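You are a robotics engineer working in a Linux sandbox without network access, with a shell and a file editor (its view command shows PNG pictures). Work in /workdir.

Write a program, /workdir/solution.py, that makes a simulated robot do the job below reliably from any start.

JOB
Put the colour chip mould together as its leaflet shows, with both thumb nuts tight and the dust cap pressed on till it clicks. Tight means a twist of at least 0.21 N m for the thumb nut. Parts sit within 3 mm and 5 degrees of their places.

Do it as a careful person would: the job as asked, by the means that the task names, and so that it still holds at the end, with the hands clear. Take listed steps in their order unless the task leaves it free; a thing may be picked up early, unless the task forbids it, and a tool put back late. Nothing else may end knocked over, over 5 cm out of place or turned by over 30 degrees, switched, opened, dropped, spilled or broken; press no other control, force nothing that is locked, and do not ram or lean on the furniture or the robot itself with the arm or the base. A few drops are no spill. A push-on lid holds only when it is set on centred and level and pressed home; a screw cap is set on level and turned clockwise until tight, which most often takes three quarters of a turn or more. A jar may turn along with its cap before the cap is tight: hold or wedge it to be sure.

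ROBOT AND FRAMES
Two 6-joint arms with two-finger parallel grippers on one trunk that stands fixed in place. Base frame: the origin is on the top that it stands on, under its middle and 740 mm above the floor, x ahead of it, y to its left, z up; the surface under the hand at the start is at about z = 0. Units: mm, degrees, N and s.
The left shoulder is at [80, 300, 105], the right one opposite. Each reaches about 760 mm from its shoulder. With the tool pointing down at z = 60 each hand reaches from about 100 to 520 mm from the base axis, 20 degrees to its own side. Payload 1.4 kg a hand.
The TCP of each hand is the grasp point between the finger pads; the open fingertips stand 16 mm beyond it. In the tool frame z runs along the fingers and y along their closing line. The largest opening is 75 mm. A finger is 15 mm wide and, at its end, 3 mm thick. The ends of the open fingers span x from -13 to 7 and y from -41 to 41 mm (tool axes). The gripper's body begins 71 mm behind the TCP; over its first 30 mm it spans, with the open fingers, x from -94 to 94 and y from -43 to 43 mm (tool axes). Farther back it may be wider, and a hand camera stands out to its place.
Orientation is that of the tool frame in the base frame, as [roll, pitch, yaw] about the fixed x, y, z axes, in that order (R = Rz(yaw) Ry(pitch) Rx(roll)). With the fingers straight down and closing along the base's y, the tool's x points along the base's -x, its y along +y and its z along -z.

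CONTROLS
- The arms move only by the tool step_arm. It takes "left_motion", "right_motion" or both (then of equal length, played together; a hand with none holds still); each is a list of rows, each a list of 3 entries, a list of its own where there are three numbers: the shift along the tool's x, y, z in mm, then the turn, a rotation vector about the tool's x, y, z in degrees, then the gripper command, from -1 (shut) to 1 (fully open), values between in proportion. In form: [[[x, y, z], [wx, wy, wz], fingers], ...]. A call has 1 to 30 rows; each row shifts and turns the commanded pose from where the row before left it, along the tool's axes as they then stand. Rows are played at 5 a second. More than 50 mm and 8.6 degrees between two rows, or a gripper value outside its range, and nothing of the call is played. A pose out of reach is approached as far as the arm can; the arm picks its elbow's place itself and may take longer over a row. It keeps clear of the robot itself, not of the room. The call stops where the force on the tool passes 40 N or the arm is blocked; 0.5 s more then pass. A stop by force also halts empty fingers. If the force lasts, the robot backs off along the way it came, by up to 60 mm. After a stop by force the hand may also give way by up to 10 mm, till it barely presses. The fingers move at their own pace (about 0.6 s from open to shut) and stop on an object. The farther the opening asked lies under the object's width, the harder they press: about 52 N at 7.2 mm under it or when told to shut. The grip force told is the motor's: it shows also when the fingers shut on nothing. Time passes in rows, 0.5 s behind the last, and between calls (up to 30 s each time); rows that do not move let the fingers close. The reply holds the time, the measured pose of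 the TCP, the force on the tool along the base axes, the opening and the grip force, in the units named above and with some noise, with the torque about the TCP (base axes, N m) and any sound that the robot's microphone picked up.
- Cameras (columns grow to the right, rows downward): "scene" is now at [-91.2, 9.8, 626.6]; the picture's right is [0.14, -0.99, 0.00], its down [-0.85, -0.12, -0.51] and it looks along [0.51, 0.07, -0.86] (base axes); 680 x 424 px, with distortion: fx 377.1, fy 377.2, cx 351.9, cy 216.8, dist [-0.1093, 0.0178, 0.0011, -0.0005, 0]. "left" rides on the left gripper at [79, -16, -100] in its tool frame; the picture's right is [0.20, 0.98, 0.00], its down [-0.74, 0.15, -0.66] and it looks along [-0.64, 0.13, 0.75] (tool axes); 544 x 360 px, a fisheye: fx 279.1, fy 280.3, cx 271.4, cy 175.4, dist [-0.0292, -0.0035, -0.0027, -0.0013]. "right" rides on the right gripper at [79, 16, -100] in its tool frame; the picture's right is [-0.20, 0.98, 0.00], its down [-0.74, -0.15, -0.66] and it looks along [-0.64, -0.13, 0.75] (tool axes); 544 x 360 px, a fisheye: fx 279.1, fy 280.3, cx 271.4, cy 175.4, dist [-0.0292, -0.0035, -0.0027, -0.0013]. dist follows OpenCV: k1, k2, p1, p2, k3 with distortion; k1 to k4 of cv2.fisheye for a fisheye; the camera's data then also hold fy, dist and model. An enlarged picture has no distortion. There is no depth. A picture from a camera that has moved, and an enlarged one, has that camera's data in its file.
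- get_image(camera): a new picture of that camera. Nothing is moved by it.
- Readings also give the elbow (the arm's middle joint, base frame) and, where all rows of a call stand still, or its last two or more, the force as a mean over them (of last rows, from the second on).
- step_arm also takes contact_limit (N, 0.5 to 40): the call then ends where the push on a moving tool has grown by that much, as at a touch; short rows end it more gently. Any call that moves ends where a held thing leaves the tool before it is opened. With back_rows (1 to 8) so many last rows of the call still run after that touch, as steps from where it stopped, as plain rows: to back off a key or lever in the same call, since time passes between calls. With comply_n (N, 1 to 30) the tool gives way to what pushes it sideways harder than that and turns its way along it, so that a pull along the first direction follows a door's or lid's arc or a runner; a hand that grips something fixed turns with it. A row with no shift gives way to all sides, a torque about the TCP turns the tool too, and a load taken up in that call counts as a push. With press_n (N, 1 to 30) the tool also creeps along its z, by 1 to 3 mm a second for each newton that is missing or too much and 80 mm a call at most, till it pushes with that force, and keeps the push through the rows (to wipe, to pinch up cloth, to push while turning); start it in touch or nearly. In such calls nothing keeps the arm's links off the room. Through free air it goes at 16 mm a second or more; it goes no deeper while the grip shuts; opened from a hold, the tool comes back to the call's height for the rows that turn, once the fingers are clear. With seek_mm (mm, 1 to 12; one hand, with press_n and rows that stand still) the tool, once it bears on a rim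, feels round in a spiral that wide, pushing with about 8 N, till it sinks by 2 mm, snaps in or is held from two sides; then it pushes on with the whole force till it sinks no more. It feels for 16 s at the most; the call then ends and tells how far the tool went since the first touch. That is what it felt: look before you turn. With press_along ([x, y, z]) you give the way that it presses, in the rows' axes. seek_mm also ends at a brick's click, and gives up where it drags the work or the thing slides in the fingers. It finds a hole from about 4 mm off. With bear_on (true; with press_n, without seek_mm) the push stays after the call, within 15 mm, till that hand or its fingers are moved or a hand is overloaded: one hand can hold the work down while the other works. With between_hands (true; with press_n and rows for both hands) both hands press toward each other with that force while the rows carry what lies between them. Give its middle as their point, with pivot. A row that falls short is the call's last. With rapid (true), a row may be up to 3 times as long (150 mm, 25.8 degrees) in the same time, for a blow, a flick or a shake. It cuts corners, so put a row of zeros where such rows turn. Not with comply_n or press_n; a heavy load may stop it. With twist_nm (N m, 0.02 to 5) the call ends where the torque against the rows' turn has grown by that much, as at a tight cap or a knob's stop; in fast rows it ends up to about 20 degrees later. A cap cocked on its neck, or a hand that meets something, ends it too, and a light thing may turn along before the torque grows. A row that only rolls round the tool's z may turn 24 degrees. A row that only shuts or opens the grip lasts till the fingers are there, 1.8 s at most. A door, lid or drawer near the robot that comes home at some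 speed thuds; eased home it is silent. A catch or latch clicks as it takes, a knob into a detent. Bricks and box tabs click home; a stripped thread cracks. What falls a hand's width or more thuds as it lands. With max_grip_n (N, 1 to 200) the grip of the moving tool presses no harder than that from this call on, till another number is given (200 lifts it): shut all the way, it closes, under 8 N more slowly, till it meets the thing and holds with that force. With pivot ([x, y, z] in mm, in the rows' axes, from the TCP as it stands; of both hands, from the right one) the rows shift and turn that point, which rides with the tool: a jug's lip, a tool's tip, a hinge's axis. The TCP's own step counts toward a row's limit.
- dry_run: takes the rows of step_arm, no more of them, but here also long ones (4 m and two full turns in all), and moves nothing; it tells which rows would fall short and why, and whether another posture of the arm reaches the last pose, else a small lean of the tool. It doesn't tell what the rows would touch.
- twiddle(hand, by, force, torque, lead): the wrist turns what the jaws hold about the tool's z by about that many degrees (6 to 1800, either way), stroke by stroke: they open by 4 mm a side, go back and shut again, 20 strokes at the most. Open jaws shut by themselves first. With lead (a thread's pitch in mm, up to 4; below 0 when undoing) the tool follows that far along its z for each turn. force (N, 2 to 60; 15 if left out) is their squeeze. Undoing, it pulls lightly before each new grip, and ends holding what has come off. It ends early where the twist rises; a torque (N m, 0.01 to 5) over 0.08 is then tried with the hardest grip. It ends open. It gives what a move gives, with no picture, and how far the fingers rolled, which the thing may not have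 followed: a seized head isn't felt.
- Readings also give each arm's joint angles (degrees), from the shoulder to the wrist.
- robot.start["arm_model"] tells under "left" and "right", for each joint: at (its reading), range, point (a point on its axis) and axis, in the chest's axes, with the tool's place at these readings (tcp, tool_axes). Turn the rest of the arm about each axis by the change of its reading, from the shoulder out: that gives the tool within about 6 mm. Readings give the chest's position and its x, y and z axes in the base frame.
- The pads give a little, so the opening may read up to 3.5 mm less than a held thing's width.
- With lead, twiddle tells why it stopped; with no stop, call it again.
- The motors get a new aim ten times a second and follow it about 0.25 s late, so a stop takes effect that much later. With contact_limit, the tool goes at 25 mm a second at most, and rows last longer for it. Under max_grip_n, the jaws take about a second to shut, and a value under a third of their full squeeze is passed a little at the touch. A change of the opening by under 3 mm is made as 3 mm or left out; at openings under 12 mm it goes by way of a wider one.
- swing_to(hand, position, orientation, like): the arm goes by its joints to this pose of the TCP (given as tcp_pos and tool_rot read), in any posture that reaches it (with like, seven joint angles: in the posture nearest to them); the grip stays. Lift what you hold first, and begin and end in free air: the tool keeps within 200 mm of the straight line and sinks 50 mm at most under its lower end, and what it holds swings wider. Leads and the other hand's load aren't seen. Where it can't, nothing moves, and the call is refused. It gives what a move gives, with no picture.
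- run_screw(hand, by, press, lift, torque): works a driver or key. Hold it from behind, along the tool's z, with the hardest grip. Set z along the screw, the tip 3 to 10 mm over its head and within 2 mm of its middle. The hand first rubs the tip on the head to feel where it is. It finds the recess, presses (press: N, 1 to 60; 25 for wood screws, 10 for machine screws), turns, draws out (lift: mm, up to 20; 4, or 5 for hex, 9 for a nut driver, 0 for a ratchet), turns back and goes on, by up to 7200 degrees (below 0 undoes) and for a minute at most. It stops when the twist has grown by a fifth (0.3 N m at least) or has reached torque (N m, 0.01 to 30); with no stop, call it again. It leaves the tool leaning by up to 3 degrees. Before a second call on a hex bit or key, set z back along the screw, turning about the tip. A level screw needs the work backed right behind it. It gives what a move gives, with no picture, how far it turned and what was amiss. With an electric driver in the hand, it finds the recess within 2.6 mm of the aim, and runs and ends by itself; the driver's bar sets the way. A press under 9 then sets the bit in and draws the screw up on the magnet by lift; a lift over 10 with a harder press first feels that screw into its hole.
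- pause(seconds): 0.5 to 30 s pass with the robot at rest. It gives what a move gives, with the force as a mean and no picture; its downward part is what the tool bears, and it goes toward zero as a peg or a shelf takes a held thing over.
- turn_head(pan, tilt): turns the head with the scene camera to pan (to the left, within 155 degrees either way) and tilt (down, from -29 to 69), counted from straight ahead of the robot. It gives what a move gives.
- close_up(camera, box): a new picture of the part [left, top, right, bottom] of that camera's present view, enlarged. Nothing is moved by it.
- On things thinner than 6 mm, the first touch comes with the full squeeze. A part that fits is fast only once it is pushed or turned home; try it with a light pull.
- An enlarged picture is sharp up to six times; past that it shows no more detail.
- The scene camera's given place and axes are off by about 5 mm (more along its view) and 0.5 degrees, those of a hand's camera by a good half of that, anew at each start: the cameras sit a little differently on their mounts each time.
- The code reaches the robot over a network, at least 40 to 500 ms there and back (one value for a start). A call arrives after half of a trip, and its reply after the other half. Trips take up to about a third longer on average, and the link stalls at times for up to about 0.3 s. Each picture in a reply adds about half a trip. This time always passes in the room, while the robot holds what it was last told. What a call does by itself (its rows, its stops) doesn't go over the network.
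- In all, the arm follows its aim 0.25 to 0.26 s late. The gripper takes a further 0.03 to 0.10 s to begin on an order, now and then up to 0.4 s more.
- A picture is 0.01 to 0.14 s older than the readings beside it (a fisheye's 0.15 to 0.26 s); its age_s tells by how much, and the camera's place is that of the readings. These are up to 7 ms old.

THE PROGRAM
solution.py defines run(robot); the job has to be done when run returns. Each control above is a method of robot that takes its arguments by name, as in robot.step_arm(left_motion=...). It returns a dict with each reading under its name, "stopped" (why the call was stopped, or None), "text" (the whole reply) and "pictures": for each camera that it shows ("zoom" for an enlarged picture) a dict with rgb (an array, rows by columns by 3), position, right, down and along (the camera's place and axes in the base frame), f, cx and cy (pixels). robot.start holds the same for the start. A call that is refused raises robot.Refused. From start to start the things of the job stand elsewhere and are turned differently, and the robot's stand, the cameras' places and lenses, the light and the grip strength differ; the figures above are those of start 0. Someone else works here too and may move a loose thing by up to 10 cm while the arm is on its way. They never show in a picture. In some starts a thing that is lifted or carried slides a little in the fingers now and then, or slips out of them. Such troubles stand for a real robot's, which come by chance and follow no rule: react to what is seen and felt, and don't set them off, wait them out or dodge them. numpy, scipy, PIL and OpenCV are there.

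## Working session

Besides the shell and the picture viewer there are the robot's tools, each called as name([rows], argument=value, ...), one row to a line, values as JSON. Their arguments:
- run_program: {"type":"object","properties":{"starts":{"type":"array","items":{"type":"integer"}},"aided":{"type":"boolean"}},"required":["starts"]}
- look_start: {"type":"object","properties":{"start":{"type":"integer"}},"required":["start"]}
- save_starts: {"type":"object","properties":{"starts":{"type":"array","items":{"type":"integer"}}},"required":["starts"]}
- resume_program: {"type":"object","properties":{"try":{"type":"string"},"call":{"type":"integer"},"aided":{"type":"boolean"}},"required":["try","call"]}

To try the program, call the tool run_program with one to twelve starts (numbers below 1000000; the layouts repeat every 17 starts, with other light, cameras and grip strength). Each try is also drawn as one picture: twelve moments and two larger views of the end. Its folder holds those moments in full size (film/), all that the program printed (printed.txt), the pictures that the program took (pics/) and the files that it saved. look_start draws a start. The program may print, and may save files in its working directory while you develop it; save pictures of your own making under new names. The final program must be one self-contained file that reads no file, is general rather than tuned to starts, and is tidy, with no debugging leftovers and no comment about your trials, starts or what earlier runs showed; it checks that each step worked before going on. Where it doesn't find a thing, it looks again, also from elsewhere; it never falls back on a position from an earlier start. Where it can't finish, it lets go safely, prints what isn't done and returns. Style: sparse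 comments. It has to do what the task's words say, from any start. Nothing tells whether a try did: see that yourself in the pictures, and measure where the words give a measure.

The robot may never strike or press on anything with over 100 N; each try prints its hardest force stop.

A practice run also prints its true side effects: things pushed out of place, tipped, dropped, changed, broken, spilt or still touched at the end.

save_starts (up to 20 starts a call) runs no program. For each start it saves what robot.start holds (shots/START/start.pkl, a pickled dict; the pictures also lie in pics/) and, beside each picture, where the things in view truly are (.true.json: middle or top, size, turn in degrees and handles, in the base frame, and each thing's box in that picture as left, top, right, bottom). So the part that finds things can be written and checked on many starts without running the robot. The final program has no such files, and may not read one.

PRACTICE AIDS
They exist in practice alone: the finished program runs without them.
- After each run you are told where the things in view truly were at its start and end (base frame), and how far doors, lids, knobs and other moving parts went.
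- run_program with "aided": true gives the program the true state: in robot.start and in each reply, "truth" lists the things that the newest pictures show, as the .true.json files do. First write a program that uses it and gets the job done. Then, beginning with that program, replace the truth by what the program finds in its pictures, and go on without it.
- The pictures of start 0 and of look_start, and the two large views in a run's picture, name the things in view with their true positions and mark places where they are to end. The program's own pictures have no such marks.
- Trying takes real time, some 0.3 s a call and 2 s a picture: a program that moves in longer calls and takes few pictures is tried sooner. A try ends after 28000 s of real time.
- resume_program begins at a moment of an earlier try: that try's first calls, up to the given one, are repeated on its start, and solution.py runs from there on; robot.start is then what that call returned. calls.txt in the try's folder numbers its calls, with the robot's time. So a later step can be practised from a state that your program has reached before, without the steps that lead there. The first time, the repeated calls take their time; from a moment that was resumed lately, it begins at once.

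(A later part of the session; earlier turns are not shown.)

View /workdir/v/a.png

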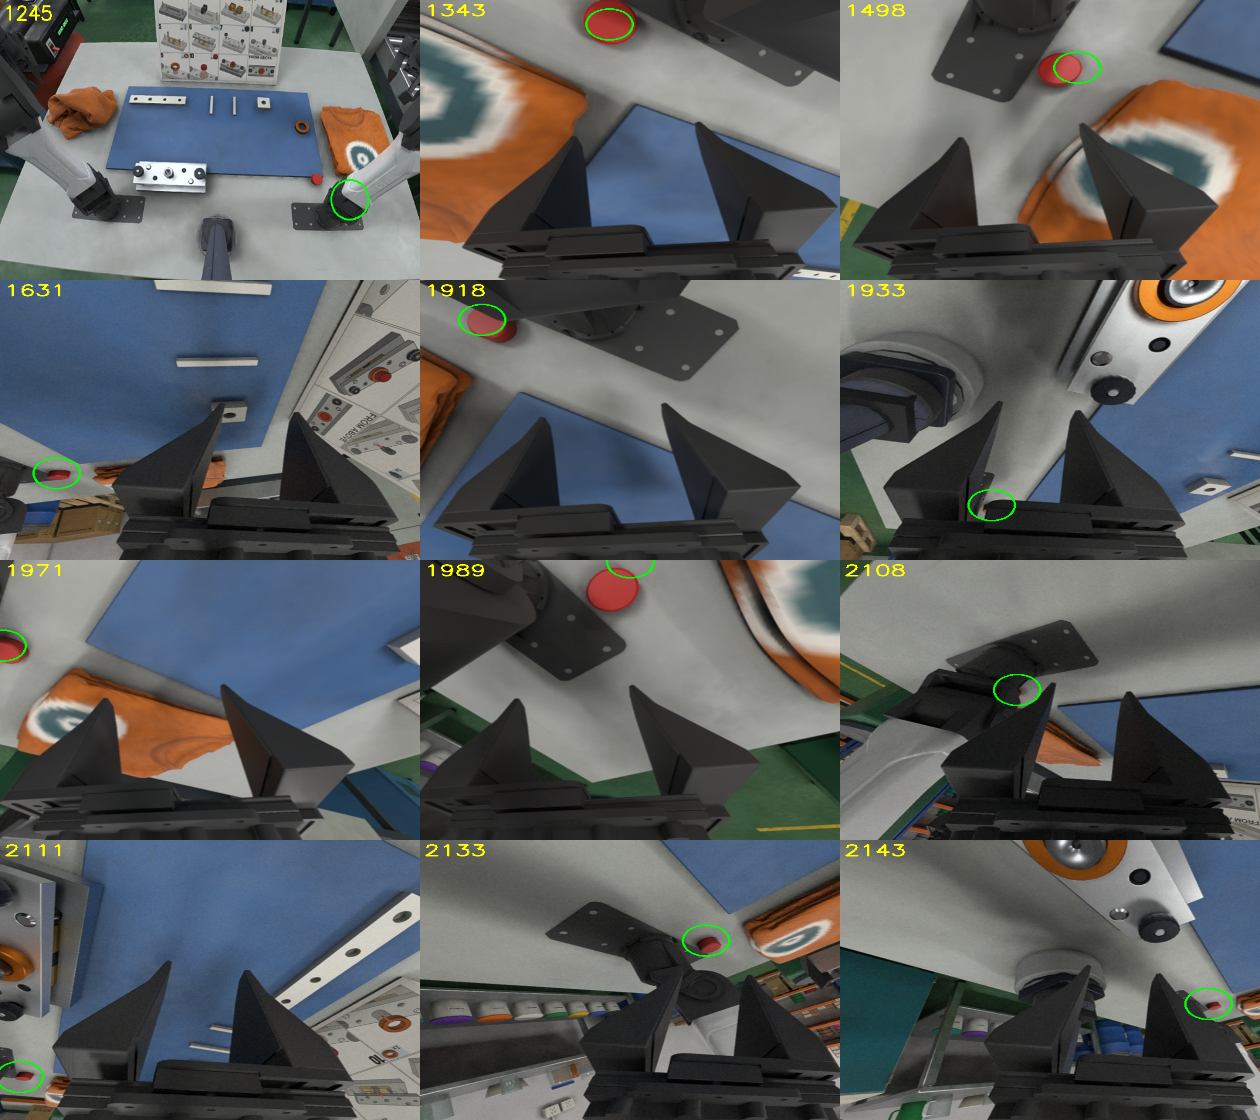

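```bash
cd /workdir && cat src/b_parts.py
```

```text
# ---------------------------------------------------------------- the kit

BOARD_TOP = 8.0
LEAFLET_FOOT = 180.0   # from the board's middle
PAD = np.array([-1.0, 0.0, 16.0])   # middle of the fingertips' end, in the tool's frame


class Kind:
    """A kind of thing, with the turns that leave it alike, the ways it may lie and the ways to grip it.

    A grip pinches the part at a height on its axis, with the fingertips a bite beyond that point.
    """

    def __init__(self, name, colour, shape, twins=(), turned=False, heights=(0,), bites=(0,), axes=(1,), count=1):
        self.name, self.colour, self.shape, self.turned, self.count = name, colour, shape, turned, count
        self.squeeze = 12 if colour == 'red' else 200
        self.half = shape.points.max(0)
        self.radius = norm(shape.points, axis=1).max()
        self.pallor = 0.25 / self.radius * (len(bites) > 1)   # how much smaller than its model it may look
        twins = [np.eye(4), *twins]
        self.alike = np.array([T @ spin(z=a) for T in twins for a in range(0, 360 if turned else 1, 15)])
        self.faces = [np.eye(4), spin(y=90), spin(y=180)]
        if turned:
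            self.faces = self.faces[:4 - len(twins)]
            tilts = [(0, 1), (25, 8), (55, 14), (90, 20), (125, 14), (155, 8), (180, 1)][:10 - 3 * len(twins)]
            ways = [(1, 1, lean, height, bite) for lean in np.arange(-142.5, 143, 7.5) for height in heights
                    for bite in bites if bite >= 2 or np.abs(turn([0, lean, 0])[0, ::2]) @ (5.1, bite) > 2.8]
            ways += [(2, 1, 0, 0, bite) for bite in bites if bite >= 2]
            attitudes = [spin(z=(180 if tilt == 90 and len(twins) > 1 else 360) * i / n) @ spin(y=tilt)
                         for tilt, n in tilts for i in range(n)]
        else:
            self.faces += [spin(x=90), spin(y=-90), spin(x=-90)][:5 - 2 * len(twins)]
            self.faces = self.faces if len(axes) > 1 else self.faces[:1]
            ways = [(axis, side, lean, 0, bite) for axis in axes for side in (1, -1)
                    for lean in (np.arange(-180, 180, 7.5) if len(axes) > 1 else range(-28, 29, 4)) for bite in bites]
            attitudes = [spin(z=a) @ face for face in self.faces
                         for a in np.arange(0, 360 if len(axes) > 1 else 180, 400 / self.radius)]
        self.stances = [raised(T, -self.bottom(T)) for T in attitudes]
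        self.grips = np.array([self.grip(*way) for way in ways])
        self.widths = np.array([2 * self.half[way[0]] for way in ways])
        self.flaws = np.array([0.35 * (max(bites) - bite) + 0.15 * abs(height - heights[0]) + 2 * (axis == 2)
                               for axis, _, _, height, bite in ways])

    @staticmethod
    def grip(axis, side, lean, height, bite):
        closing = side * np.eye(3)[axis]
        along = -UP if axis < 2 else np.eye(3)[0]
        R = np.column_stack([np.cross(closing, along), closing, along])
        return pose(height * UP, R) @ spin(y=lean) @ pose(bite * UP - PAD)

    def turn_between(self, A, B):
        """The angle between two poses of such a part, apart from turns that leave it alike."""
        D = inv(A) @ B @ self.alike
        cosine = D[:, 2, 2] if self.turned else (np.trace(D, axis1=1, axis2=2) - 2) / 2
        return np.degrees(np.arccos(min(1, cosine.max())))

    def bottom(self, T):
        return apply(T, self.shape.points)[:, 2].min()


def board_shape():
    shape = Shape(4.0).box(150, 320, 0, BOARD_TOP, 0).box(15, 95, BOARD_TOP, 20, 0.5, (85, 200))
    shape.box(20, 20, BOARD_TOP, 22, 0.5, (87, -155))
    shape.solids += [block((42, y - 4, BOARD_TOP), (108, y + 4, 16)) for y in (18, -58)]
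    return shape


def leaflet_shape():
    lean = spin(y=30)
    shape = Shape(4.0, [Solid(apply(lean, corners((0, -210, -2), (4, 210, 305))))])
    for y in (-210, -203, -101, 0, 101, 203, 210):
        shape.path(apply(lean, [(0, y, 8), (0, y, 180)]), 0.5)
    for z in (0, 7, 96):
        shape.path(apply(lean, [(0, -203, z), (0, 203, z)]))
    return shape


def stand_shape():
    """The head's pole and the feet of the arms."""
    shape = Shape(4.0).lathe([(42, 60, 0), (42, 300, 0)]).lathe([(54, 0, 0), (42, 60, 0)])
    for y in (-300, 300):
        shape.lathe([(42, 0, 0), (42, 55, 0), (60, 80, 0), (60, 140, 0)], 60, y)
        shape.solids.append(block((24, y - 100, 0), (96, y + 100, 3)))
    return shape


def bolster_shape():
    shape = Shape(2.0).box(95, 38, -22, 0, 0.3).frame(47.1, 21.8, 0)
    for k in (-1, 1):
        shape.circle(6.6, 0, 58 * k, -16 * k).lathe([(4, 0, 0), (4, 45.3, 0.3), (3, 46.3, 1)], 80 * k)
    return shape


def plate_shape():
    shape = Shape(2.0).box(95, 26, -7, 7, 0.3).circle(7.5, 7)
    for k in (-1, 1):
        shape.circle(6.6, 7, 58 * k, -16 * k).circle(5, 7, 80 * k).circle(6, 7, 37.3 * k, 11 * k)
    return shape


def runner_shape():
    shape = Shape(1.0, [block((-10, -21, -13), (10, 21, 10)), block((-10, 3.2, 10), (10, 21, 13)),
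                        block((-10, -21, 10), (10, -3.2, 13))]).frame(10, 21, -13)
    for k in (-1, 1):
        shape.path([(-10, 3.2 * k, 13), (-10, 21 * k, 13), (10, 21 * k, 13), (10, 3.2 * k, 13)])
        shape.path([(-10, 3.2 * k, 13), (10, 3.2 * k, 13)], 1.5)
        shape.path([(10 * k, -3.2, 13), (10 * k, -3.2, 10), (10 * k, 3.2, 10), (10 * k, 3.2, 13)], 2)
        for side in (-1, 1):
            shape.path([(10 * k, 21 * side, -13), (10 * k, 21 * side, 13)])
    return shape


def insert_shape():
    shape = Shape(1.0).box(18, 21, -13, 13).frame(13.9, 18.2, 13, 0.1, (2.1, 0)).circle(5.25, 11.5, 9.3, 11, 2.5)
    shape.path([(-18, -2, 13), (-18, -2, 12), (-18, 2, 12), (-18, 2, 13)], 3)
    shape.solids = [block((-18, -21, -13), (18, 21, 11.5)), block((-18, 18.2, 11.5), (18, 21, 13)),
                    block((-18, -21, 11.5), (18, -18.2, 13))]
    return shape


def pin_shape(r, h, bevel):
    return Shape(0.5).lathe([(r - bevel, -h, 1), (r, bevel - h, 1), (r, h - bevel, 1), (r - bevel, h, 1)])


STAND = Kind('stand', None, stand_shape())
BOARD = Kind('kit board', 'blue', board_shape())
LEAFLET = Kind('leaflet', None, leaflet_shape())
FINGERS, CLOTH = (Kind(name, None, Shape(1.0, [block((0, 0, 0), (1, 1, 1))])) for name in ('fingers', 'cloth'))
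BOLSTER = Kind('bolster', 'steel', bolster_shape(), [spin(z=180)])
RUNNER = Kind('runner block', 'black', runner_shape(), [spin(z=180)], bites=(-2.5, 2, 6), axes=(0, 1, 2))
INSERT = Kind('cavity insert', 'brass', insert_shape(), bites=(-2.5, 2, 6), axes=(0, 1, 2), count=2)
CORE_PIN = Kind('core pin', 'black', pin_shape(4.9, 14.5, 1.4), [spin(x=180)], True,
                heights=(2, 6, 9.5), bites=(0, 1.5, 3, 4.5, 7), count=2)
GUIDE_PIN = Kind('guide pin', 'steel', pin_shape(5.9, 21, 1.7), [spin(x=180)], True,
                 heights=(5, 11, 16), bites=(1, 2.2, 3.5, 5, 8), count=2)
PLATE = Kind('top plate', 'steel', plate_shape(), [spin(z=180)], bites=(5, 10))
NUT = Kind('thumb nut', 'black', Shape(0.7).lathe([(9.1, -9, 1), (9.1, -2.9, 0)])
           .lathe([(13.6, -2.9, 1), (13.6, 8, 0), (12.9, 9, 1)]).circle(4.2, 9).circle(4.2, -9),
           turned=True, heights=(3, 0), bites=(4, 7, 9.5), count=2)
BUSH = Kind('sprue bush', 'steel', Shape(0.7).lathe([(5.4, -17, 0.5), (6.8, -15.6, 0.5), (6.8, -3.2, 0)])
            .lathe([(12, -3.2, 1), (12, 15.5, 1), (10.5, 17, 1)]),
            turned=True, heights=(7, 2), bites=(4, 7.5))
RING = Kind('locating ring', 'orange', Shape(1.0).lathe([(22, -5.5, 1), (22, 4.7, 1), (21.2, 5.5, 1)])
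            .circle(13.4, 5.5).circle(13, -5.5), [spin(x=180)], True, bites=(2, 3.8))
CAP = Kind('dust cap', 'red', Shape(1.0).lathe([(15, -8, 1), (15, 6.5, 1), (13.5, 8, 1)]).circle(12, -8),
           turned=True, heights=(0, -3), bites=(3, 6))
UPPER_ARM = Shape(4.0).lathe([(30, -55, 0), (62, -20, 0), (62, 264, 0)])
PARTS = (PLATE, INSERT, RING, CAP, RUNNER, NUT, BUSH, GUIDE_PIN, CORE_PIN)


@lru_cache(None)
def hand_shape(opening, side):
    """The hand in the tool's frame: two fingers, the body, the wrist and the camera."""
    z = np.array([16, 14.5, 7, 0, -6, -12, -30, -50, -70])
    front = np.array([5.2, 6.6, 7.2, 7.2, 7.3, 7.3, 9.2, 9.9, 11])
    back = np.array([-5, -6.9, -13.7, -19.4, -23, -27.9, -42.5, -53.4, -80])
    outer = opening / 2 + np.array([0, 2, 3, 4.2, 5.2, 6.1, 12.2, 20.1, 21])
    inner = opening / 2 + 0.04 * np.maximum(0, -6 - z)
    shape = Shape(1.0)
    for k in (-1, 1):
        shape.path(np.c_[front, k * outer, z][:-1])
        if opening > 30:
            shape.path(np.r_[[(front[0], k * inner[0], z[0])], np.c_[back, k * inner, z][:-1]])
        for part in (slice(0, 6), slice(5, 9)):
            shape.solids.append(Solid(np.vstack([np.c_[x, k * y, z][part] for x in (front, back)
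                                                 for y in (inner, outer)])))
    shape.solids += [block((-108, -46, -110), (18, 46, -66)), block((-85, -40, -205), (-3, 40, -110)),
                     block((0, -16 * side - 20, -135), (99, -16 * side + 20, -82))]
    return shape
```

```bash
cd /workdir && cat src/e_arm.py
```

```text
# ---------------------------------------------------------------- the arms

class Chain:
    """Kinematics of one arm, from the robot's own model of it."""

    def __init__(self, model, chest):
        real = norm(model['axis'], axis=1) > 0.5
        self.at, self.range, self.point, self.axis = (np.array(model[key], float)[real]
                                                      for key in ('at', 'range', 'point', 'axis'))
        self.point, self.axis = self.point + chest, unit(self.axis)
        self.home = pose(np.add(model['tcp'], chest),
                         Rotation.from_matrix(np.transpose(model['tool_axes'])).as_matrix())
        wrist = self.point[5] + self.axis[5] * ((self.point[4] - self.point[5]) @ self.axis[5])
        self.wrist = apply(inv(self.home), wrist)
        self.links = norm(np.diff([*self.point[1:4], wrist], axis=0), axis=1)
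        self.offset = norm((self.point[1] - self.point[0])[:2])
        at = self.angles(self.home)
        self.sign = np.sign(np.diag([self.angles(self.tool(self.at + d)) - at for d in np.eye(6)]))
        self.zero = self.at - self.sign * at
        self.range[2, 0] = self.zero[2] + 22

    def frames(self, q):
        """The tool's pose, a point on each joint and each joint's axis."""
        T, points, axes = np.eye(4), [], []
        for point, axis, by in zip(self.point, self.axis, q - self.at):
            points.append(apply(T, point))
            axes.append(T[:3, :3] @ axis)
            R = turn(axis * by)
            T = T @ pose(point - R @ point, R)
        return T @ self.home, np.array(points), np.array(axes)

    def tool(self, q):
        return self.frames(q)[0]

    def angles(self, T):
        upper, fore, hand = self.links
        x, z = T[..., :3, 0], T[..., :3, 2]
        W = T[..., :3, 3] + T[..., :3, :3] @ self.wrist - (*self.point[0, :2], self.point[1, 2])
        out = unit(W * (1, 1, 0))
        pitch = np.arctan2((z * out).sum(-1), z[..., 2]) % (2 * np.pi)
        r = (W * out).sum(-1) - self.offset - hand * np.sin(pitch)
        h = W[..., 2] - hand * np.cos(pitch)
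        c = (r * r + h * h - upper ** 2 - fore ** 2) / (2 * upper * fore)
        elbow = np.where(c < 1, np.arccos(np.clip(c, -1, 1)), 1 - c)
        shoulder = np.arctan2(r, h) - np.arctan2(fore * np.sin(elbow), upper + fore * np.cos(elbow))
        ahead = out * np.cos(pitch)[..., None] - UP * np.sin(pitch)[..., None]
        return np.degrees(np.stack([
            np.arctan2(W[..., 1], W[..., 0]), shoulder, elbow, pitch - shoulder - elbow,
            np.arcsin(np.clip((z * np.cross(UP, out)).sum(-1), -1, 1)),
            np.arctan2((np.cross(ahead, x) * z).sum(-1), (ahead * x).sum(-1))], -1))

    def joints(self, T):
        return self.zero + self.sign * self.angles(T)

    def slack(self, q):
        return np.minimum(q - self.range[:, 0], self.range[:, 1] - q).min(-1)

    def burden(self, q):
        """Rough torque of the arm's own weight on each joint, N m."""
        T, points, axes = self.frames(q)
        middles = np.array([points[1:3].mean(0), points[2:4].mean(0), points[4], apply(T, (-35, 0, -110))])
        weights = np.array([13, 10, 7, 9]) * (np.arange(6)[:, None] <= (1, 2, 4, 5))
        levers = (weights[:, :, None] * (middles - points[:, None])).sum(1) / 1000
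        return (np.cross(levers, -UP) * axes).sum(1)


class Arm:
    """An arm with its camera. T is where the tool truly is; read and aim are in the motors' terms."""
    PLAY = 0.15

    def __init__(self, robot, name, belief):
        self.robot, self.name, self.belief = robot, name, belief
        self.side = 1 if name == 'left' else -1
        self.chain = Chain(robot.start['arm_model'][name], robot.start['chest position'])
        self.offsets = belief.add(np.zeros(6), 1.5)
        self.play = belief.add(np.zeros(6), self.PLAY)
        self.give = belief.add([0, 0.03, 0, 0.7, 0.6, 0.6], [0, 0.08, 0.12, 0.4, 0.4, 0.8])
        self.base = belief.add(np.zeros(6), [9, 3, 3, 0.5, 0.7, 0.1])
        self.slots = [*self.offsets, *self.play, *self.give, *self.base]
        self.mount = belief.add(np.zeros(6), [3, 3, 3, 0.35, 0.35, 0.35])
        self.lens_slots = [*self.slots, *self.mount]
        self.q = self.load = self.origin = None
        self.snapped = False
        self.note(robot.start)
        self.aim, self.lag, self.fingers = self.read, np.zeros(3), 1.0
        self.lens = robot.start['pictures'][name]
        self.seat = inv(self.read) @ camera_pose(self.lens)

    def note(self, reply):
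        position, rot, self.opening = (reply[f'{self.name}_{key}'] for key in ('tcp_pos', 'tool_rot', 'opening'))
        self.reply = reply
        self.snapped |= any(word in str(reply.get('heard')) for word in ('snap', 'click'))
        self.stand(pose(position, Rotation.from_euler('xyz', rot, degrees=True).as_matrix()))

    def stand(self, read):
        before = self.q
        self.read, self.q = read, self.chain.joints(read)
        self.torques = self.chain.burden(self.q)
        self.rest = inv(self.chain.tool(self.q)) @ self.read
        if before is not None:
            keep = np.exp(-np.abs(self.q - before) / 8)
            self.belief.fade(self.play, keep, np.diag(self.PLAY ** 2 * (1 - keep ** 2)))

    def footing(self, x):
        foot = pose(self.chain.point[0])
        return moved(foot, x[self.base]) @ inv(foot)

    def bend(self, x, torques):
        return x[self.offsets] + x[self.play] + x[self.give] * torques

    def pose(self, x):
        return self.footing(x) @ self.chain.tool(self.q + self.bend(x, self.torques)) @ self.rest

    @property
    def T(self):
        return self.pose(self.belief.x)

    @property
    def force(self):
        return np.array(self.reply[self.name + '_contact_force'])

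    @property
    def shape(self):
        return hand_shape(round(self.opening), self.side)

    def bodies(self):
        """Corners of convex bodies that hold the links and the hand."""
        joints, ball = self.chain.frames(self.q)[1], corners([-42] * 3, [42] * 3)
        return ([np.r_[a + ball, b + ball] for a, b in zip(joints[1:4], joints[2:5])]
                + [apply(self.T, solid.points) for solid in self.shape.solids])

    def eye(self, x, lens=None):
        return moved(self.pose(x) @ self.seat, x[self.mount])

    def joints(self, T):
        """About the joint readings at which the tool truly stands at T; takes arrays of poses too."""
        x = self.belief.x
        return self.chain.joints(inv(self.footing(x)) @ T) - x[self.offsets]

    def tool(self, q):
        x = self.belief.x
        return self.footing(x) @ self.chain.tool(q + x[self.offsets])

    def reading(self, T):
        """What the motors read when the tool truly stands at T."""
        x = self.belief.x
        bare = inv(self.footing(x)) @ T
        q = self.chain.joints(bare)
        rest = inv(self.chain.tool(q)) @ bare
        return self.chain.tool(q - self.bend(x, self.chain.burden(q - x[self.offsets]))) @ rest

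    def can(self, legs, *poses):
        """Whether the robot finds these legs, and then these poses, in reach and clear of itself."""
        way = sum(legs, [])[::-1]
        aims = [self.aim, *map(self.reading, [*way[::len(way) // (30 - len(poses)) + 1][::-1], *poses])]
        rows = [[*twist_to(a, b).reshape(2, 3).tolist(), self.fingers] for a, b in zip(aims, aims[1:])]
        return 'short' not in self.robot.dry_run(**{self.name + '_motion': rows})['text']

    def play_rows(self, rows, **options):
        self.note(self.robot.step_arm(**{self.name + '_motion': rows}, **options))

    def follow(self, aims, step=25.0, still=1, **options):
        """Plays rows through these aims; raises Failed if the arm is stopped."""
        rows, marks, at = [], [], self.aim
        for aim in aims:
            way, start = twist_to(at, aim), at
            n = int(max(norm(way[:3]) / step, norm(way[3:]) / 8)) + 1
            for i in range(1, n + 1):
                to = moved(start, way * i / n)
                rows.append([*twist_to(at, to).reshape(2, 3).tolist(), self.fingers])
                marks.append(at := to)
        rows += [[[0, 0, 0], [0, 0, 0], self.fingers]] * still
        marks += [at] * still
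        for i in range(0, len(rows), 30):
            self.play_rows(rows[i:i + 30], **options)
            if self.reply['stopped']:
                self.aim, self.lag = self.read, np.zeros(3)
                raise Failed(f'the {self.name} arm was stopped: {self.reply["stopped"]}')
            self.aim = marks[i:i + 30][-1]

    def trace(self, poses, step=25.0, still=1, **options):
        self.follow([pose(self.lag) @ self.reading(T) for T in poses], step, still, **options)

    def reach(self, poses, step):
        """Goes through the poses in free air and checks that the tool has come along."""
        for _ in range(2):
            self.trace(poses, step)
            off = twist_to(self.aim, self.read)
            if norm(off[:3]) < 20 and norm(off[3:]) < 4:
                return
            self.aim, self.lag, poses = self.read, np.zeros(3), poses[-1:]
            if norm(off[:3]) > 70 or norm(off[3:]) > 20:
                break
        raise Failed(f'the {self.name} arm does not get to its goal')

    def go(self, T, within=1.0, tries=4, step=15.0):
        """Goes straight to T and makes up for sag and friction."""
        for _ in range(tries):
            self.reach([T], step)
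            miss = self.reading(T)[:3, 3] - self.read[:3, 3]
            if norm(miss * (1, 1, 0.4)) < within:
                break
            self.lag = self.lag + 0.7 * miss

    def grip(self, opening, squeeze=None):
        self.fingers = float(np.clip(opening / 37.5 - 1, -1, 1))
        self.play_rows([[[0, 0, 0], [0, 0, 0], self.fingers]] * 2, **({'max_grip_n': squeeze} if squeeze else {}))

    def look(self, points):
        """An enlarged picture that holds these points, as far as the camera sees them."""
        size = np.array(self.lens['rgb'].shape[1::-1])
        uv = np.clip(to_pixels(self.lens, apply(inv(self.eye(self.belief.x)), points)), 0, size)
        half = np.clip(np.ptp(uv, axis=0).max() / 2 + 12, 46, 165)
        middle = np.clip((uv.min(0) + uv.max(0)) / 2, half, size - half)
        reply = self.robot.close_up(camera=self.name, box=[int(v) for v in (*(middle - half), *(middle + half))])
        self.stand(camera_pose(reply['pictures']['zoom']) @ inv(self.seat))
        return View(reply['pictures']['zoom'], self)
```

```bash
cd /workdir && cat src/f_plan.py
```

```text
# ---------------------------------------------------------------- planning

class Move:
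    """One pick and place: the tool stands at part.T @ take, then at goal @ leave."""

    def __init__(self, arm, take, width, opening, goal, leave, seat, cost):
        self.arm, self.take, self.width, self.opening = arm, take, width, opening
        self.goal, self.leave, self.seat, self.cost = goal, leave, seat, cost


class Planner:
    """Finds the cheapest chain of grips that brings a part to a seat, by way of free spots if need be."""
    HOVER = 45.0
    REGRIP = 14.0

    def __init__(self, arms, room):
        self.arms, self.room = arms, room
        self.spurned = []   # arms and tool poses that have led to trouble
        self.refusals = 0

    def clearance(self, shape, T, limit, apart=(), table=True):
        limit = min(limit, apply(T, shape.points)[:, 2].min()) if table else limit
        for thing in self.room():
            if thing not in apart:
                limit = gap(shape, T, thing.shape, thing.T, limit)
        return limit

    def own_cost(self, arm, tool):
        """What the hand's nearness to its upper arm and to the stand costs at this pose and above it."""
        hand, free = hand_shape(50, arm.side), 40
        for T in (tool, drawn_back(tool, self.HOVER)):
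            shoulder, elbow = arm.chain.frames(arm.joints(T))[1][1:3]
            for shape, place in ((UPPER_ARM, pose(shoulder, swing(UP, elbow - shoulder))), (STAND.shape, np.eye(4))):
                free = gap(hand, T, shape, arm.footing(arm.belief.x) @ place, free)
        return (40 - free) ** 2 / 150 if free > -42 else np.inf

    def allowed(self, arm, tool, *more):
        """Whether the robot would take the hand to this pose and on to more; near itself it is asked."""
        cost = max(self.own_cost(arm, T) for T in (tool, *more))
        legs = self.legs(arm, drawn_back(tool, self.HOVER), 12, 25)
        around = [pose(p) @ tool for p in ring(0, 0, -2, 4, 4)]
        return cost == 0 or np.isfinite(cost) and arm.can(legs, *around, *more)

    @staticmethod
    def alike(tools, T, within):
        """Which of the poses lie within so many mm and degrees of T."""
        cosine = ((tools[..., :3, :3] * T[:3, :3]).sum((-2, -1)) - 1) / 2
        return (cosine > np.cos(np.radians(within))) & (norm(tools[..., :3, 3] - T[:3, 3], axis=-1) < within)

    def rough_costs(self, arm, tools, floor):
        """What reach, lean and nearness to the floor cost at these tool poses."""
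        q = arm.joints(tools)
        slack = np.minimum(arm.chain.slack(q), arm.chain.slack(arm.joints(raised(tools, self.HOVER))) + 2)
        over = tools[:, 2, 3] - floor + np.min([(tools[:, 2, :3] @ solid.points.T).min(1)
                                                for solid in hand_shape(10, arm.side).solids], 0)
        wrist = (tools[:, :3, 3] + tools[:, :3, :3] @ arm.chain.wrist)[:, :2]
        foot = arm.chain.point[0, :2]
        along = np.clip(((wrist - foot) @ -foot) / ((wrist - foot) ** 2).sum(1), 0, 1)
        clear = ((norm(foot + along[:, None] * (wrist - foot), axis=1) > 85) & (norm(wrist - foot, axis=1) > 110)
                 & (norm(wrist - foot * (1, -1), axis=1) > 170) & (slack > 3) & (over > 0.6))
        lean = np.degrees(np.arccos(np.clip(-tools[:, 2, 2], -1, 1)))
        cost = (lean / 25) ** 2 + 25 / np.maximum(slack, 3) + 2.5 / np.maximum(over, 0.6)
        for T in (T for other, T in self.spurned if other is arm):
            cost += 8 * self.alike(tools, T, 22)
        return np.where(clear, cost + 6 * np.abs(tools[:, 2, 1]) + 0.004 * np.abs(q[:, 5]), np.inf)

    def room_cost(self, arm, tool, width, part):
        """What the things around cost at this tool pose, and the opening that fits between them."""
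        best = np.inf, 0
        steady = [thing for thing in self.room() if thing.parent or thing.kind not in PARTS]
        for spare, extra in ((12, 0), (7, 1.5), (4.5, 4)):
            opening = min(75, round(width + spare))
            hand = hand_shape(opening, arm.side)
            if extra < best[0] and self.clearance(hand, tool, 1, [part]) > 0.4:
                near = 6 - self.clearance(hand, raised(tool, 5), 6, [part])
                crowded = 8 - self.clearance(hand, tool, 8, [part, *steady], False)
                best = min(best, (extra + near ** 2 / 3 + crowded ** 2 / 2, opening))
        return best[0] + self.own_cost(arm, tool), best[1]

    def plan(self, part, seats, rests):
        """The first move toward a seat, if there is a way; seats and rests are poses."""
        kind = part.kind
        states = np.array([part.T, *seats, *rests])
        is_seat = (np.arange(len(states)) > 0) & (np.arange(len(states)) <= len(seats))
        poses, count = states[:, None] @ kind.alike, len(kind.grips)
        cost = self.cost_table(kind, poses, is_seat)
        table, openings, cleared, self.refusals = cost.min(1), {}, set(), 0
        for _ in range(4000):
            route, total = self.cheapest(table, is_seat)
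            if not route or self.refusals > 80:
                break
            steps = [(s, cost[s, :, w].argmin(), w) for s, w in route]
            fresh = [step for step in steps if step not in openings]
            for s, a, w in fresh or [step for step in steps if step not in cleared][:1]:
                arm, tool = self.arms[w // count], poses[s, a] @ kind.grips[w % count]
                if fresh:
                    extra, openings[s, a, w] = self.room_cost(arm, tool, kind.widths[w % count], part)
                    cost[s, a, w] += extra
                elif self.allowed(arm, tool):
                    cleared.add((s, a, w))
                else:
                    self.refusals += 1
                    cost[s, :, w - w % count:][:, :count] += 5 * self.alike(poses[s, :, None] @ kind.grips, tool, 10)
                    cost[s, a, w] = np.inf
                table[s] = cost[s].min(0)
            if cleared.issuperset(steps):
                (_, a, w), (s, b, _) = steps[:2]
                grip = kind.grips[w % count]
                return Move(self.arms[w // count], kind.alike[a] @ grip, kind.widths[w % count],
                            [openings[step] for step in steps[:2]], states[s], kind.alike[b] @ grip,
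                            s - 1 if is_seat[s] else None, total)

    def cost_table(self, kind, poses, is_seat):
        """Rough costs by state, by turn that leaves the part alike, and by arm and grip."""
        up = np.where(is_seat[:, None, None], kind.alike[:, 2, :3], poses[..., 2, :3])
        down, level = -up @ kind.grips[:, :3, 2].T, np.abs(up @ kind.grips[:, :3, 1].T)
        least = np.cos(np.radians(np.where(is_seat, 16, 62)))[:, None, None]
        s, a, g = np.nonzero((down > least) & (level < (0.14 if kind.turned else 0.6)))
        tools = poses[s, a] @ kind.grips[g]
        floors = np.array([kind.bottom(T) - 7 * (kind is PLATE) for T in poses[:, 0]])
        tipped = np.abs(up[:, 0]).max(1) < 0.99
        cost = np.full((*poses.shape[:2], 2 * len(kind.grips)), np.inf, np.float32)
        for i, arm in enumerate(self.arms):
            change = np.minimum(0.02 * np.abs(arm.joints(tools) - arm.q).max(1), 2) * (s == 0)
            cost[s, a, i * len(kind.grips) + g] = (self.rough_costs(arm, tools, floors[s]) + kind.flaws[g] / 2 + change
                                                   + 25 * (1 - down[s, a, g]) * is_seat[s] + 3 * tipped[s])
        return cost

    def cheapest(self, table, is_seat):
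        """The cheapest route from state 0 as (state, way of gripping) pairs, and its cost."""
        to_go, rounds = np.where(is_seat, 0, np.inf), []
        for _ in range(5):
            ends = table + to_go[:, None]
            ends[0] = np.inf
            end = ends.argmin(0)
            costs = table + ends.min(0) + self.REGRIP
            way = costs.argmin(1)
            to_go = np.where(is_seat, 0, costs.min(1))
            rounds.append((way, end))
        route, state = [], 0
        while np.isfinite(to_go[0]) and not is_seat[state]:
            way, end = rounds.pop()
            route += [(state, way[state]), (end[way[state]], way[state])]
            state = route[-1][0]
        return route, to_go[0]

    def path(self, arm, goal, least_lift=0):
        """The lowest way to the goal that keeps clear of the room and of the robot, else the nearest to that."""
        load = arm.load

        def room(T):
            free = self.clearance(arm.shape, T, 18, [load])
            if load:
                free = self.clearance(load.shape, T @ load.local, free, [load])
                free = gap(load.shape, T @ load.local, STAND.shape, np.eye(4), free)
            return free

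        need, tight = min(room(arm.T), room(goal)) - 1, []
        for lift, unfold in ((0, 0), (4, 0), (8, 0), (12, 0), (17, 0), (8, 12), (23, 0), (12, 25), (30, 0), (20, 35)):
            if lift >= least_lift:
                legs = self.legs(arm, goal, lift, unfold)
                lack = max(0, need - min(room(T) for T in sum(legs, [])))
                if not lack and arm.can(legs):
                    return legs
                tight.append((lack, legs))
        tight.sort(key=lambda way: way[0])
        return next((legs for lack, legs in tight if 0 < lack < 10 and arm.can(legs)), tight[0][1])

    def legs(self, arm, goal, lift, unfold):
        """Legs of tool poses to the goal, with the shoulder tipped back and the elbow opened on the way."""
        start, end = arm.joints(arm.T), arm.joints(goal)
        stops = [q - (0, lift, np.clip(q[2] - 100, 0, unfold), 0, 0, 0) for q in (start, end)] if lift else []
        return [self.leg(arm, a, b) for a, b in zip([start, *stops], [*stops, end])]

    @staticmethod
    def leg(arm, a, b):
        far = norm(np.diff([arm.tool(q)[:3, 3] for q in np.linspace(a, b, 5)], axis=0), axis=1).sum()
        n = int(max(far / 18, np.abs(b - a).max() / 4.5)) + 2
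        return [arm.tool(a + (b - a) * (1 - np.cos(np.pi * i / n)) / 2) for i in range(1, n + 1)]
```

```bash
cd /workdir && cat src/h_job.py
```

```text
# ---------------------------------------------------------------- handling

class Seat:
    """A place for a part on what fills another seat.

    The part enters depth mm above it, from aside mm along its x. Later it may go travel mm farther down,
    and till its neighbours are in it may lie play mm off along x.
    """

    def __init__(self, kind, under, local, depth, aside=0.0, travel=0.0, play=0.0):
        self.kind, self.under, self.local = kind, under, local
        self.depth, self.aside, self.travel, self.play = depth, aside, travel, play
        self.part = None

    @property
    def host(self):
        return self.under.part

    @property
    def T(self):
        return self.host.T @ self.local

    def nearest(self, part):
        """The pose in this seat that is nearest to the part's."""
        off = np.clip(apply(inv(self.T), part.T[:3, 3]), (-self.play, 0, -self.travel), (self.play, 0, 0))
        return min(self.T @ pose(off) @ self.kind.alike, key=lambda T: norm(twist_to(T, part.T)[3:]))

    def has(self, part, mm, degrees):
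        T = self.nearest(part)
        return norm((T - part.T)[:3, 3]) < mm and self.kind.turn_between(T, part.T) < degrees


class Hands(Lookout):
    """Takes parts and sets them into their seats."""

    def __init__(self, robot):
        super().__init__(robot)
        self.planner = Planner(self.arms, self.room)
        self.parked, self.calibrated, self.attempt = set(), set(), None

    def travel(self, arm, goal, least_lift=0):
        self.parked.discard(arm)
        for leg in self.planner.path(arm, goal, least_lift):
            arm.reach(leg, 45)

    def park(self, arm):
        if arm not in self.parked:
            aside = np.clip((self.board.T[1, 3] if self.board else 0) + 200 * arm.side, -300, 300)
            heading = spin(z=np.degrees(np.arcsin(aside / 330)))
            self.travel(arm, shift(60, 300 * arm.side) @ heading @ shift(330, 0, 190) @ spin(y=160), 8)
            self.parked.add(arm)

    def use(self, arm):
        """Parks all arms but this one."""
        for other in self.arms:
            if other is not arm:
                self.park(other)

    def peer(self, arm, point, yaw=0, lean=0, roll=0):
        """Brings the arm's camera over the point, lower and steeper if need be; tells whether it could."""
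        heading = np.degrees(np.arctan2(*(point - arm.chain.point[0])[1::-1]))
        for (slant, drop), outward in product(((25, 0), (17, Planner.HOVER)), (0, 10, 20, 30, 40, -15, -30)):
            R = spin(z=heading) @ spin(y=-outward) @ spin(z=yaw) @ spin(y=180 + lean) @ spin(x=roll)
            T = pose(point - apply(R, arm.seat[:3, 3] + (230 - drop + outward) * turn([0, -slant, 0])[:, 2])) @ R
            T = raised(T, max(0, 105 - drop - apply(T, arm.shape.points)[:, 2].min()))
            under = raised(T, -drop)
            if (np.isfinite(self.planner.rough_costs(arm, under[None], 0))
                    and self.planner.clearance(arm.shape, T, 30) > 20):
                self.use(arm)
                if self.planner.allowed(arm, under):
                    self.travel(arm, T)
                    return True
        return False

    def peer_any(self, point, yaw=0, lean=0):
        """The arm whose camera has been brought over the point, if any."""
        arms = sorted(self.arms, key=lambda arm: norm(point - arm.chain.point[0]) + 150 * (arm in self.parked))
        return next((arm for arm in arms if self.peer(arm, point, yaw, lean)), None)

    def calibrate(self, arm):
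        """Learns the errors of the arm and its camera from the fingers and the bolster."""
        fingers = Thing(self.belief, FINGERS, arm.T, np.zeros((6, 6)))
        fingers.put(arm.T, np.zeros((6, 6)), arm)
        seen = []
        for *attitude, opening in ((0, 0, 0, 70), (60, 15, -8, 40), (10, -22, 8, 15), (-60, 5, 8, 55)):
            arm.grip(opening)
            if self.peer(arm, self.bolster.T[:3, 3], *attitude):
                view = arm.look(np.r_[self.outline(self.bolster), apply(arm.T, [(0, 0, -25)])])
                fingers.shape = arm.shape
                self.observe(fingers, view, 0.65)
                seen.append(self.observe(self.bolster, view))
        if seen and not any(seen):
            raise Lost(self.bolster)
        self.calibrated.add(arm)

    def rests(self, part):
        """Poses on free spots of the board to put the part down in; from the tipped ones it falls onto a face."""
        kind = part.kind
        faces, upright = kind.faces[:1], (part.T @ kind.alike)[:, 2, 2].max()
        if upright < 0.995:
            stubby = kind.half[2] < 1.35 * kind.half[0]
            tips = ((0, 15), (0, -15), (15, 0), (-15, 0))[:stubby * (1 if kind.turned else 4)]
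            faces = kind.faces + [spin(*tip) for tip in tips] + [spin(y=97.5)] * int(kind.turned and upright < -0.7)
        poses = [spin(z=yaw) @ face for face in faces
                 for yaw in range(0, 1 if kind.turned and face[2, 2] ** 2 > 0.99 else 360, 30)]
        return [shift(x, y, BOARD_TOP - kind.bottom(T)) @ T for x, y in self.free_spots(part) for T in poses]

    def plan(self, part, seats, thorough=True):
        """The next move for a part; if the robot refuses poses, one arm may be in the other's way."""
        move = self.planner.plan(part, [seat.T for seat in seats], self.rests(part))
        if self.planner.refusals and len(self.parked) < 2 and (thorough or not move):
            self.use(None)
            return self.plan(part, seats)
        return move

    def approach(self, part, seats, move):
        """Looks at the part from close by and settles on a way to grip it."""
        for yaw in (0, 60, -60, 0, 0):
            if move:
                arm = move.arm
                self.attempt = arm, part.T @ move.take
                self.use(arm)
                self.travel(arm, drawn_back(part.T @ move.take, Planner.HOVER))
                arm.grip(min(75, move.width + 25))
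            elif not (arm := self.peer_any(part.T[:3, 3], yaw)):
                continue
            self.inspect(arm, part)
            move = self.plan(part, seats, thorough=False)
            if move and move.arm is arm:
                off = twist_to(arm.T, drawn_back(part.T @ move.take, Planner.HOVER))
                if norm(off[:3]) < 28 and norm(off[3:]) < 25:
                    self.attempt = arm, part.T @ move.take
                    return move
        raise Lost(part)

    def take(self, part, move):
        arm = move.arm

        def at(height):
            return drawn_back(part.T @ move.take, height)

        arm.grip(move.opening[0])
        arm.go(at(Planner.HOVER - 10), 3)
        arm.go(at(apply(part.T, part.shape.points)[:, 2].max() - apply(at(0), PAD)[2] + 7), 1.5)
        part.loosen((1, 1, 0), (0, 0, 1))
        if not self.observe(part, arm.look(self.outline(part, 4)), 0.44):
            raise Missed(part)
        arm.go(at(4), 1.0)
        arm.go(at(0), 0.8)
        arm.grip(0, part.kind.squeeze)
        if abs(arm.opening - move.width + 1.5) > 3.5:
            arm.grip(move.opening[0])
            raise Missed(part)
        held, closing = inv(arm.T) @ part.T, move.take[:3, 1]
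        held = pose(held[:3, 3] * (1, 0, 1), swing(held[:3, :3] @ closing, (0, 1, 0)) @ held[:3, :3])
        part.put(arm.T @ held, spread(held, (1.2, 0.3, 1.2), (0.7, 2, 0.7)), arm)
        arm.load, arm.origin = part, arm.T
        arm.go(drawn_back(arm.T, Planner.HOVER), 3, step=12)
        self.check_load(arm, arm.look(self.outline(part, 6)))

    def check_load(self, arm, view):
        """Finds how the part now lies in the fingers."""
        part = arm.load
        for slid in (1, 4, 10):
            self.belief.fade(part.own, 1, slid ** 2 * spread(part.local, (1, 0.1, 1), (0.15, 2.5, 0.15)))
            if arm.opening > 3 and self.observe(part, view, 0.5):
                return
        raise Failed(f'the {part.kind.name} is not seen in the hand')

    def tool_for(self, goal, move):
        """The tool's pose that brings its load to the goal."""
        part = move.arm.load
        T = goal @ move.leave @ inv(move.take)
        if part.kind.turned:
            R = (goal @ move.leave @ part.local)[:3, :3]
            T = pose(T[:3, 3], swing(R[:, 2], T[:3, 2]) @ R)
        return T @ inv(part.local)

    def release(self, arm, opening, up=UP):
        part, arm.load, arm.lag = arm.load, None, np.zeros(3)
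        part.put(part.T, spread(part.T, 2, 3))
        arm.trace([raised(arm.T, -1)])
        arm.grip(opening)
        arm.trace([pose(up * (Planner.HOVER + 5)) @ arm.T], 8)

    def lower(self, arm, T, spare):
        """Lowers the load toward the tool's pose T till it bears on something."""
        arm.go(raised(T, spare), 1.5)
        for height in np.linspace(spare, -4, int(spare / 6) + 2)[1:]:
            arm.trace([raised(T, height)], 2.5)
            if arm.T[2, 3] - T[2, 3] > height + 5:
                break

    def put_down(self, move):
        arm = move.arm
        self.attempt = arm, move.goal @ move.leave
        self.travel(arm, raised(self.tool_for(move.goal, move), Planner.HOVER - 15))
        self.check_load(arm, arm.look(self.outline(arm.load, 6)))
        self.lower(arm, self.tool_for(move.goal, move), 5)
        self.release(arm, move.opening[1])

    def put_back(self, arm):
        """Returns the load to where it was taken; forgets it if it has left the fingers."""
        part = arm.load
        arm.grip(0)
        if arm.opening < 3:
            arm.load = None
            self.forget(part)
            return
        arm.trace([raised(arm.T, 30)], 8)
        self.travel(arm, raised(arm.origin, Planner.HOVER))
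        self.lower(arm, arm.origin, 20)
        self.release(arm, arm.opening + 10)

    def sight_mould(self, view, host=None):
        """Learns from the view where the mould stands, and a host part on it."""
        for shifted, least in ((0.5, 0.5), (4, 0.5), (12, 0.4)):
            self.bolster.loosen((shifted, shifted, 0), (0, 0, shifted / 2))
            if any([self.observe(thing, view, least) for thing in self.mould()[::-1] if thing.kind in (PLATE, BOLSTER)]):
                return host and host.kind not in (PLATE, BOLSTER) and self.observe(host, view)
        raise Lost(self.bolster)

    def stir(self, arm, T, radius, rock):
        """Circles round T to let the load find its way in, and rocks it in case it has wedged."""
        hold, kind = pose(arm.load.T[:3, 3]), arm.load.kind
        twist = 0 if kind.turned else 50 * radius / kind.radius ** 1.2
        rock *= min(1, 25 / kind.radius)
        a = np.linspace(0, 4 * np.pi, 17)
        size = np.abs(np.sin(a / 4)) ** 0.5
        arm.trace([shift(*(radius * k * np.array([np.cos(b), np.sin(b)]))) @ hold
                   @ spin(*(k * np.array([rock * np.cos(b), rock * np.sin(b), twist * np.sin(1.5 * b)])))
                   @ inv(hold) @ T for b, k in zip(a, size)])

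    def height(self, arm, seat):
        return apply(inv(seat.T), arm.load.T[:3, 3])[2]

    def bear_down(self, arm, at, limit, rest, lowest=-20):
        """Presses ever harder and gives way sideways, till a click, the limit of force or the lowest height."""
        up, aside, arm.snapped = (at(1) - at(0))[:3, 3], np.zeros(3), False
        for depth in range(6, 100, 6):
            arm.trace([pose(aside) @ at(-depth)], 3, still=2)
            push = arm.force - rest
            if arm.snapped or push @ up > limit or arm.force @ up > 34 or (arm.T - at(lowest))[:3, 3] @ up < 0:
                break
            aside += 0.8 * (push - (push @ up) * up)
        arm.trace([at(-3)], 8)

    def push_in(self, arm, seat, at):
        """Lowers the load step by step; the soft arm presses with about 0.7 N for each mm that it lags."""
        height, stuck, rest = self.height(arm, seat), 0, arm.force
        while height > (2.3 if stuck else 1.0):
            inside = height < seat.depth - 3
            if stuck > (3 if inside else 1):
                return inside and height < 4.5   # it may be the fingers that bear
            if seat.kind is BUSH and height < seat.depth - 5:
                break
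            if stuck and inside:
                self.stir(arm, at(height - 1 - 5 * stuck), 2, 2.5)
            elif stuck:
                self.stir(arm, at(height - 4.5), 3.5, 0)
            else:
                arm.trace([at(max(height - (12 if inside else 8), -5))], 3)
            height, before = self.height(arm, seat), height
            stuck = 0 if height < before - 1.5 else stuck + 1
        if seat.kind is BUSH:   # it may be a tight fit
            self.bear_down(arm, at, 27, rest, -1.4)
        return self.height(arm, seat) < 6

    def insert(self, move, seat):
        arm, part, depth = move.arm, move.arm.load, seat.depth

        def at(height, aside=0.0):
            return self.tool_for(seat.T @ shift(aside, 0, height), move) @ shift(*offset)

        def sight(points):
            view = arm.look(np.r_[points, self.outline(part, 3)])
            self.check_load(arm, view)
            self.sight_mould(view, seat.host)

        def near(height, aside, within):
            arm.go(at(height, aside), within, 2, step=6)
            if self.height(arm, seat) > height + 5:
                raise Failed(f'something is in the way of the {part.kind.name}')

        top = apply(self.bolster.T, self.bolster.shape.points)[:, 2].max()
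        peek, offset = shift(y=45 * arm.side * (part.kind is PLATE)), (0, 0)
        self.attempt = arm, move.goal @ move.leave
        self.travel(arm, at(max(depth + 25, top + 8 - part.kind.bottom(seat.T)), seat.aside) @ peek)
        sight(self.outline(self.bolster))
        for offset in ((0, 0), (1.6, 0), (-1.6, 0), (0, 0), (0, 1.3), (0, -1.3), (3, 0), (-3, 0)):
            if arm.chain.slack(arm.joints(at(0))) < 1 or self.planner.clearance(arm.shape, at(0), 1, [part]) < -1:
                raise Failed(f'the {part.kind.name} has slid too far in the fingers')
            arm.go(at(depth + 7 + 2 * seat.aside, seat.aside) @ peek, 1.2, step=8)
            sight(apply(seat.T, corners(-part.kind.half - 15, part.kind.half + 15)))
            if seat.aside or part.kind is PLATE:
                near(depth + 6, seat.aside, 1.2)
            for height in (4, 2.5):
                near(depth + height, -0.1 * seat.aside, 0.5)
            if self.push_in(arm, seat, at):
                if seat.aside:   # slides it against the pocket's end
                    arm.trace([at(-1, seat.aside), at(-1, 1)], 3)
                return
            arm.trace([at(depth + 8)], 5)
        raise Failed(f'the {part.kind.name} does not go in')

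    def confirm(self, view, part, seat, mm=2.8, degrees=4.5):
        """Looks whether the part sits that well in the seat, and notes what it finds."""
        def doubt(across, along, lean, twist):
            return np.diag(np.square([across + seat.play / 2, across, along, lean, lean, twist]))

        self.sight_mould(view, seat.host)
        part.put(seat.nearest(part), doubt(0.8, 1.5, 1.2, 1.2), seat.host)
        if self.observe(part, view) and seat.has(part, mm, degrees):
            T = seat.nearest(part)
            part.put(moved(T, twist_to(T, part.T) * (0.6, 0.6, 0, 0, 0, 0.6)), doubt(0.4, 0.2, 0.2, 0.5), seat.host)
            seat.part = part
        else:
            part.put(part.T, spread(part.T, 3, 5))
        return seat.part

    def views_of(self, thing):
        """Yields pictures of the thing from several sides."""
        for yaw, lean in ((0, 10), (70, 0), (-70, 0)):
            if arm := self.peer_any(thing.T[:3, 3], yaw, lean):
                yield arm.look(self.outline(thing, max(0, 50 - thing.kind.radius)))

    def face_axis(self, T, span):
        """The arm that best points down the z axis of T, its pose there, and how far it can roll either way."""
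        options = []
        for arm in self.arms:
            tools = np.array([T @ spin(y=180) @ spin(z=a) for a in range(0, 360, 10)])
            costs = self.planner.rough_costs(arm, tools, -100) + [self.planner.own_cost(arm, T) / 2 for T in tools]
            for i in np.argsort(np.abs(arm.joints(tools)[:, 5]))[:19]:
                for n in range(span // 50, span // 10 + 1):
                    worst = costs[np.arange(i - n, i + n + 1) % 36].max()
                    options.append((worst - 2 * n + (arm in self.parked), arm, tools[i], 10 * n))
        for cost, arm, tool, span in sorted(options, key=lambda option: option[0])[:150]:
            rolls = [tool @ spin(z=a) for a in np.linspace(-span, span, span // 10 + 1)]
            if np.isfinite(cost):
                self.use(arm)
                if self.planner.allowed(arm, *rolls):
                    return arm, tool, span
        raise Failed('no hand reaches the mould from above')
```

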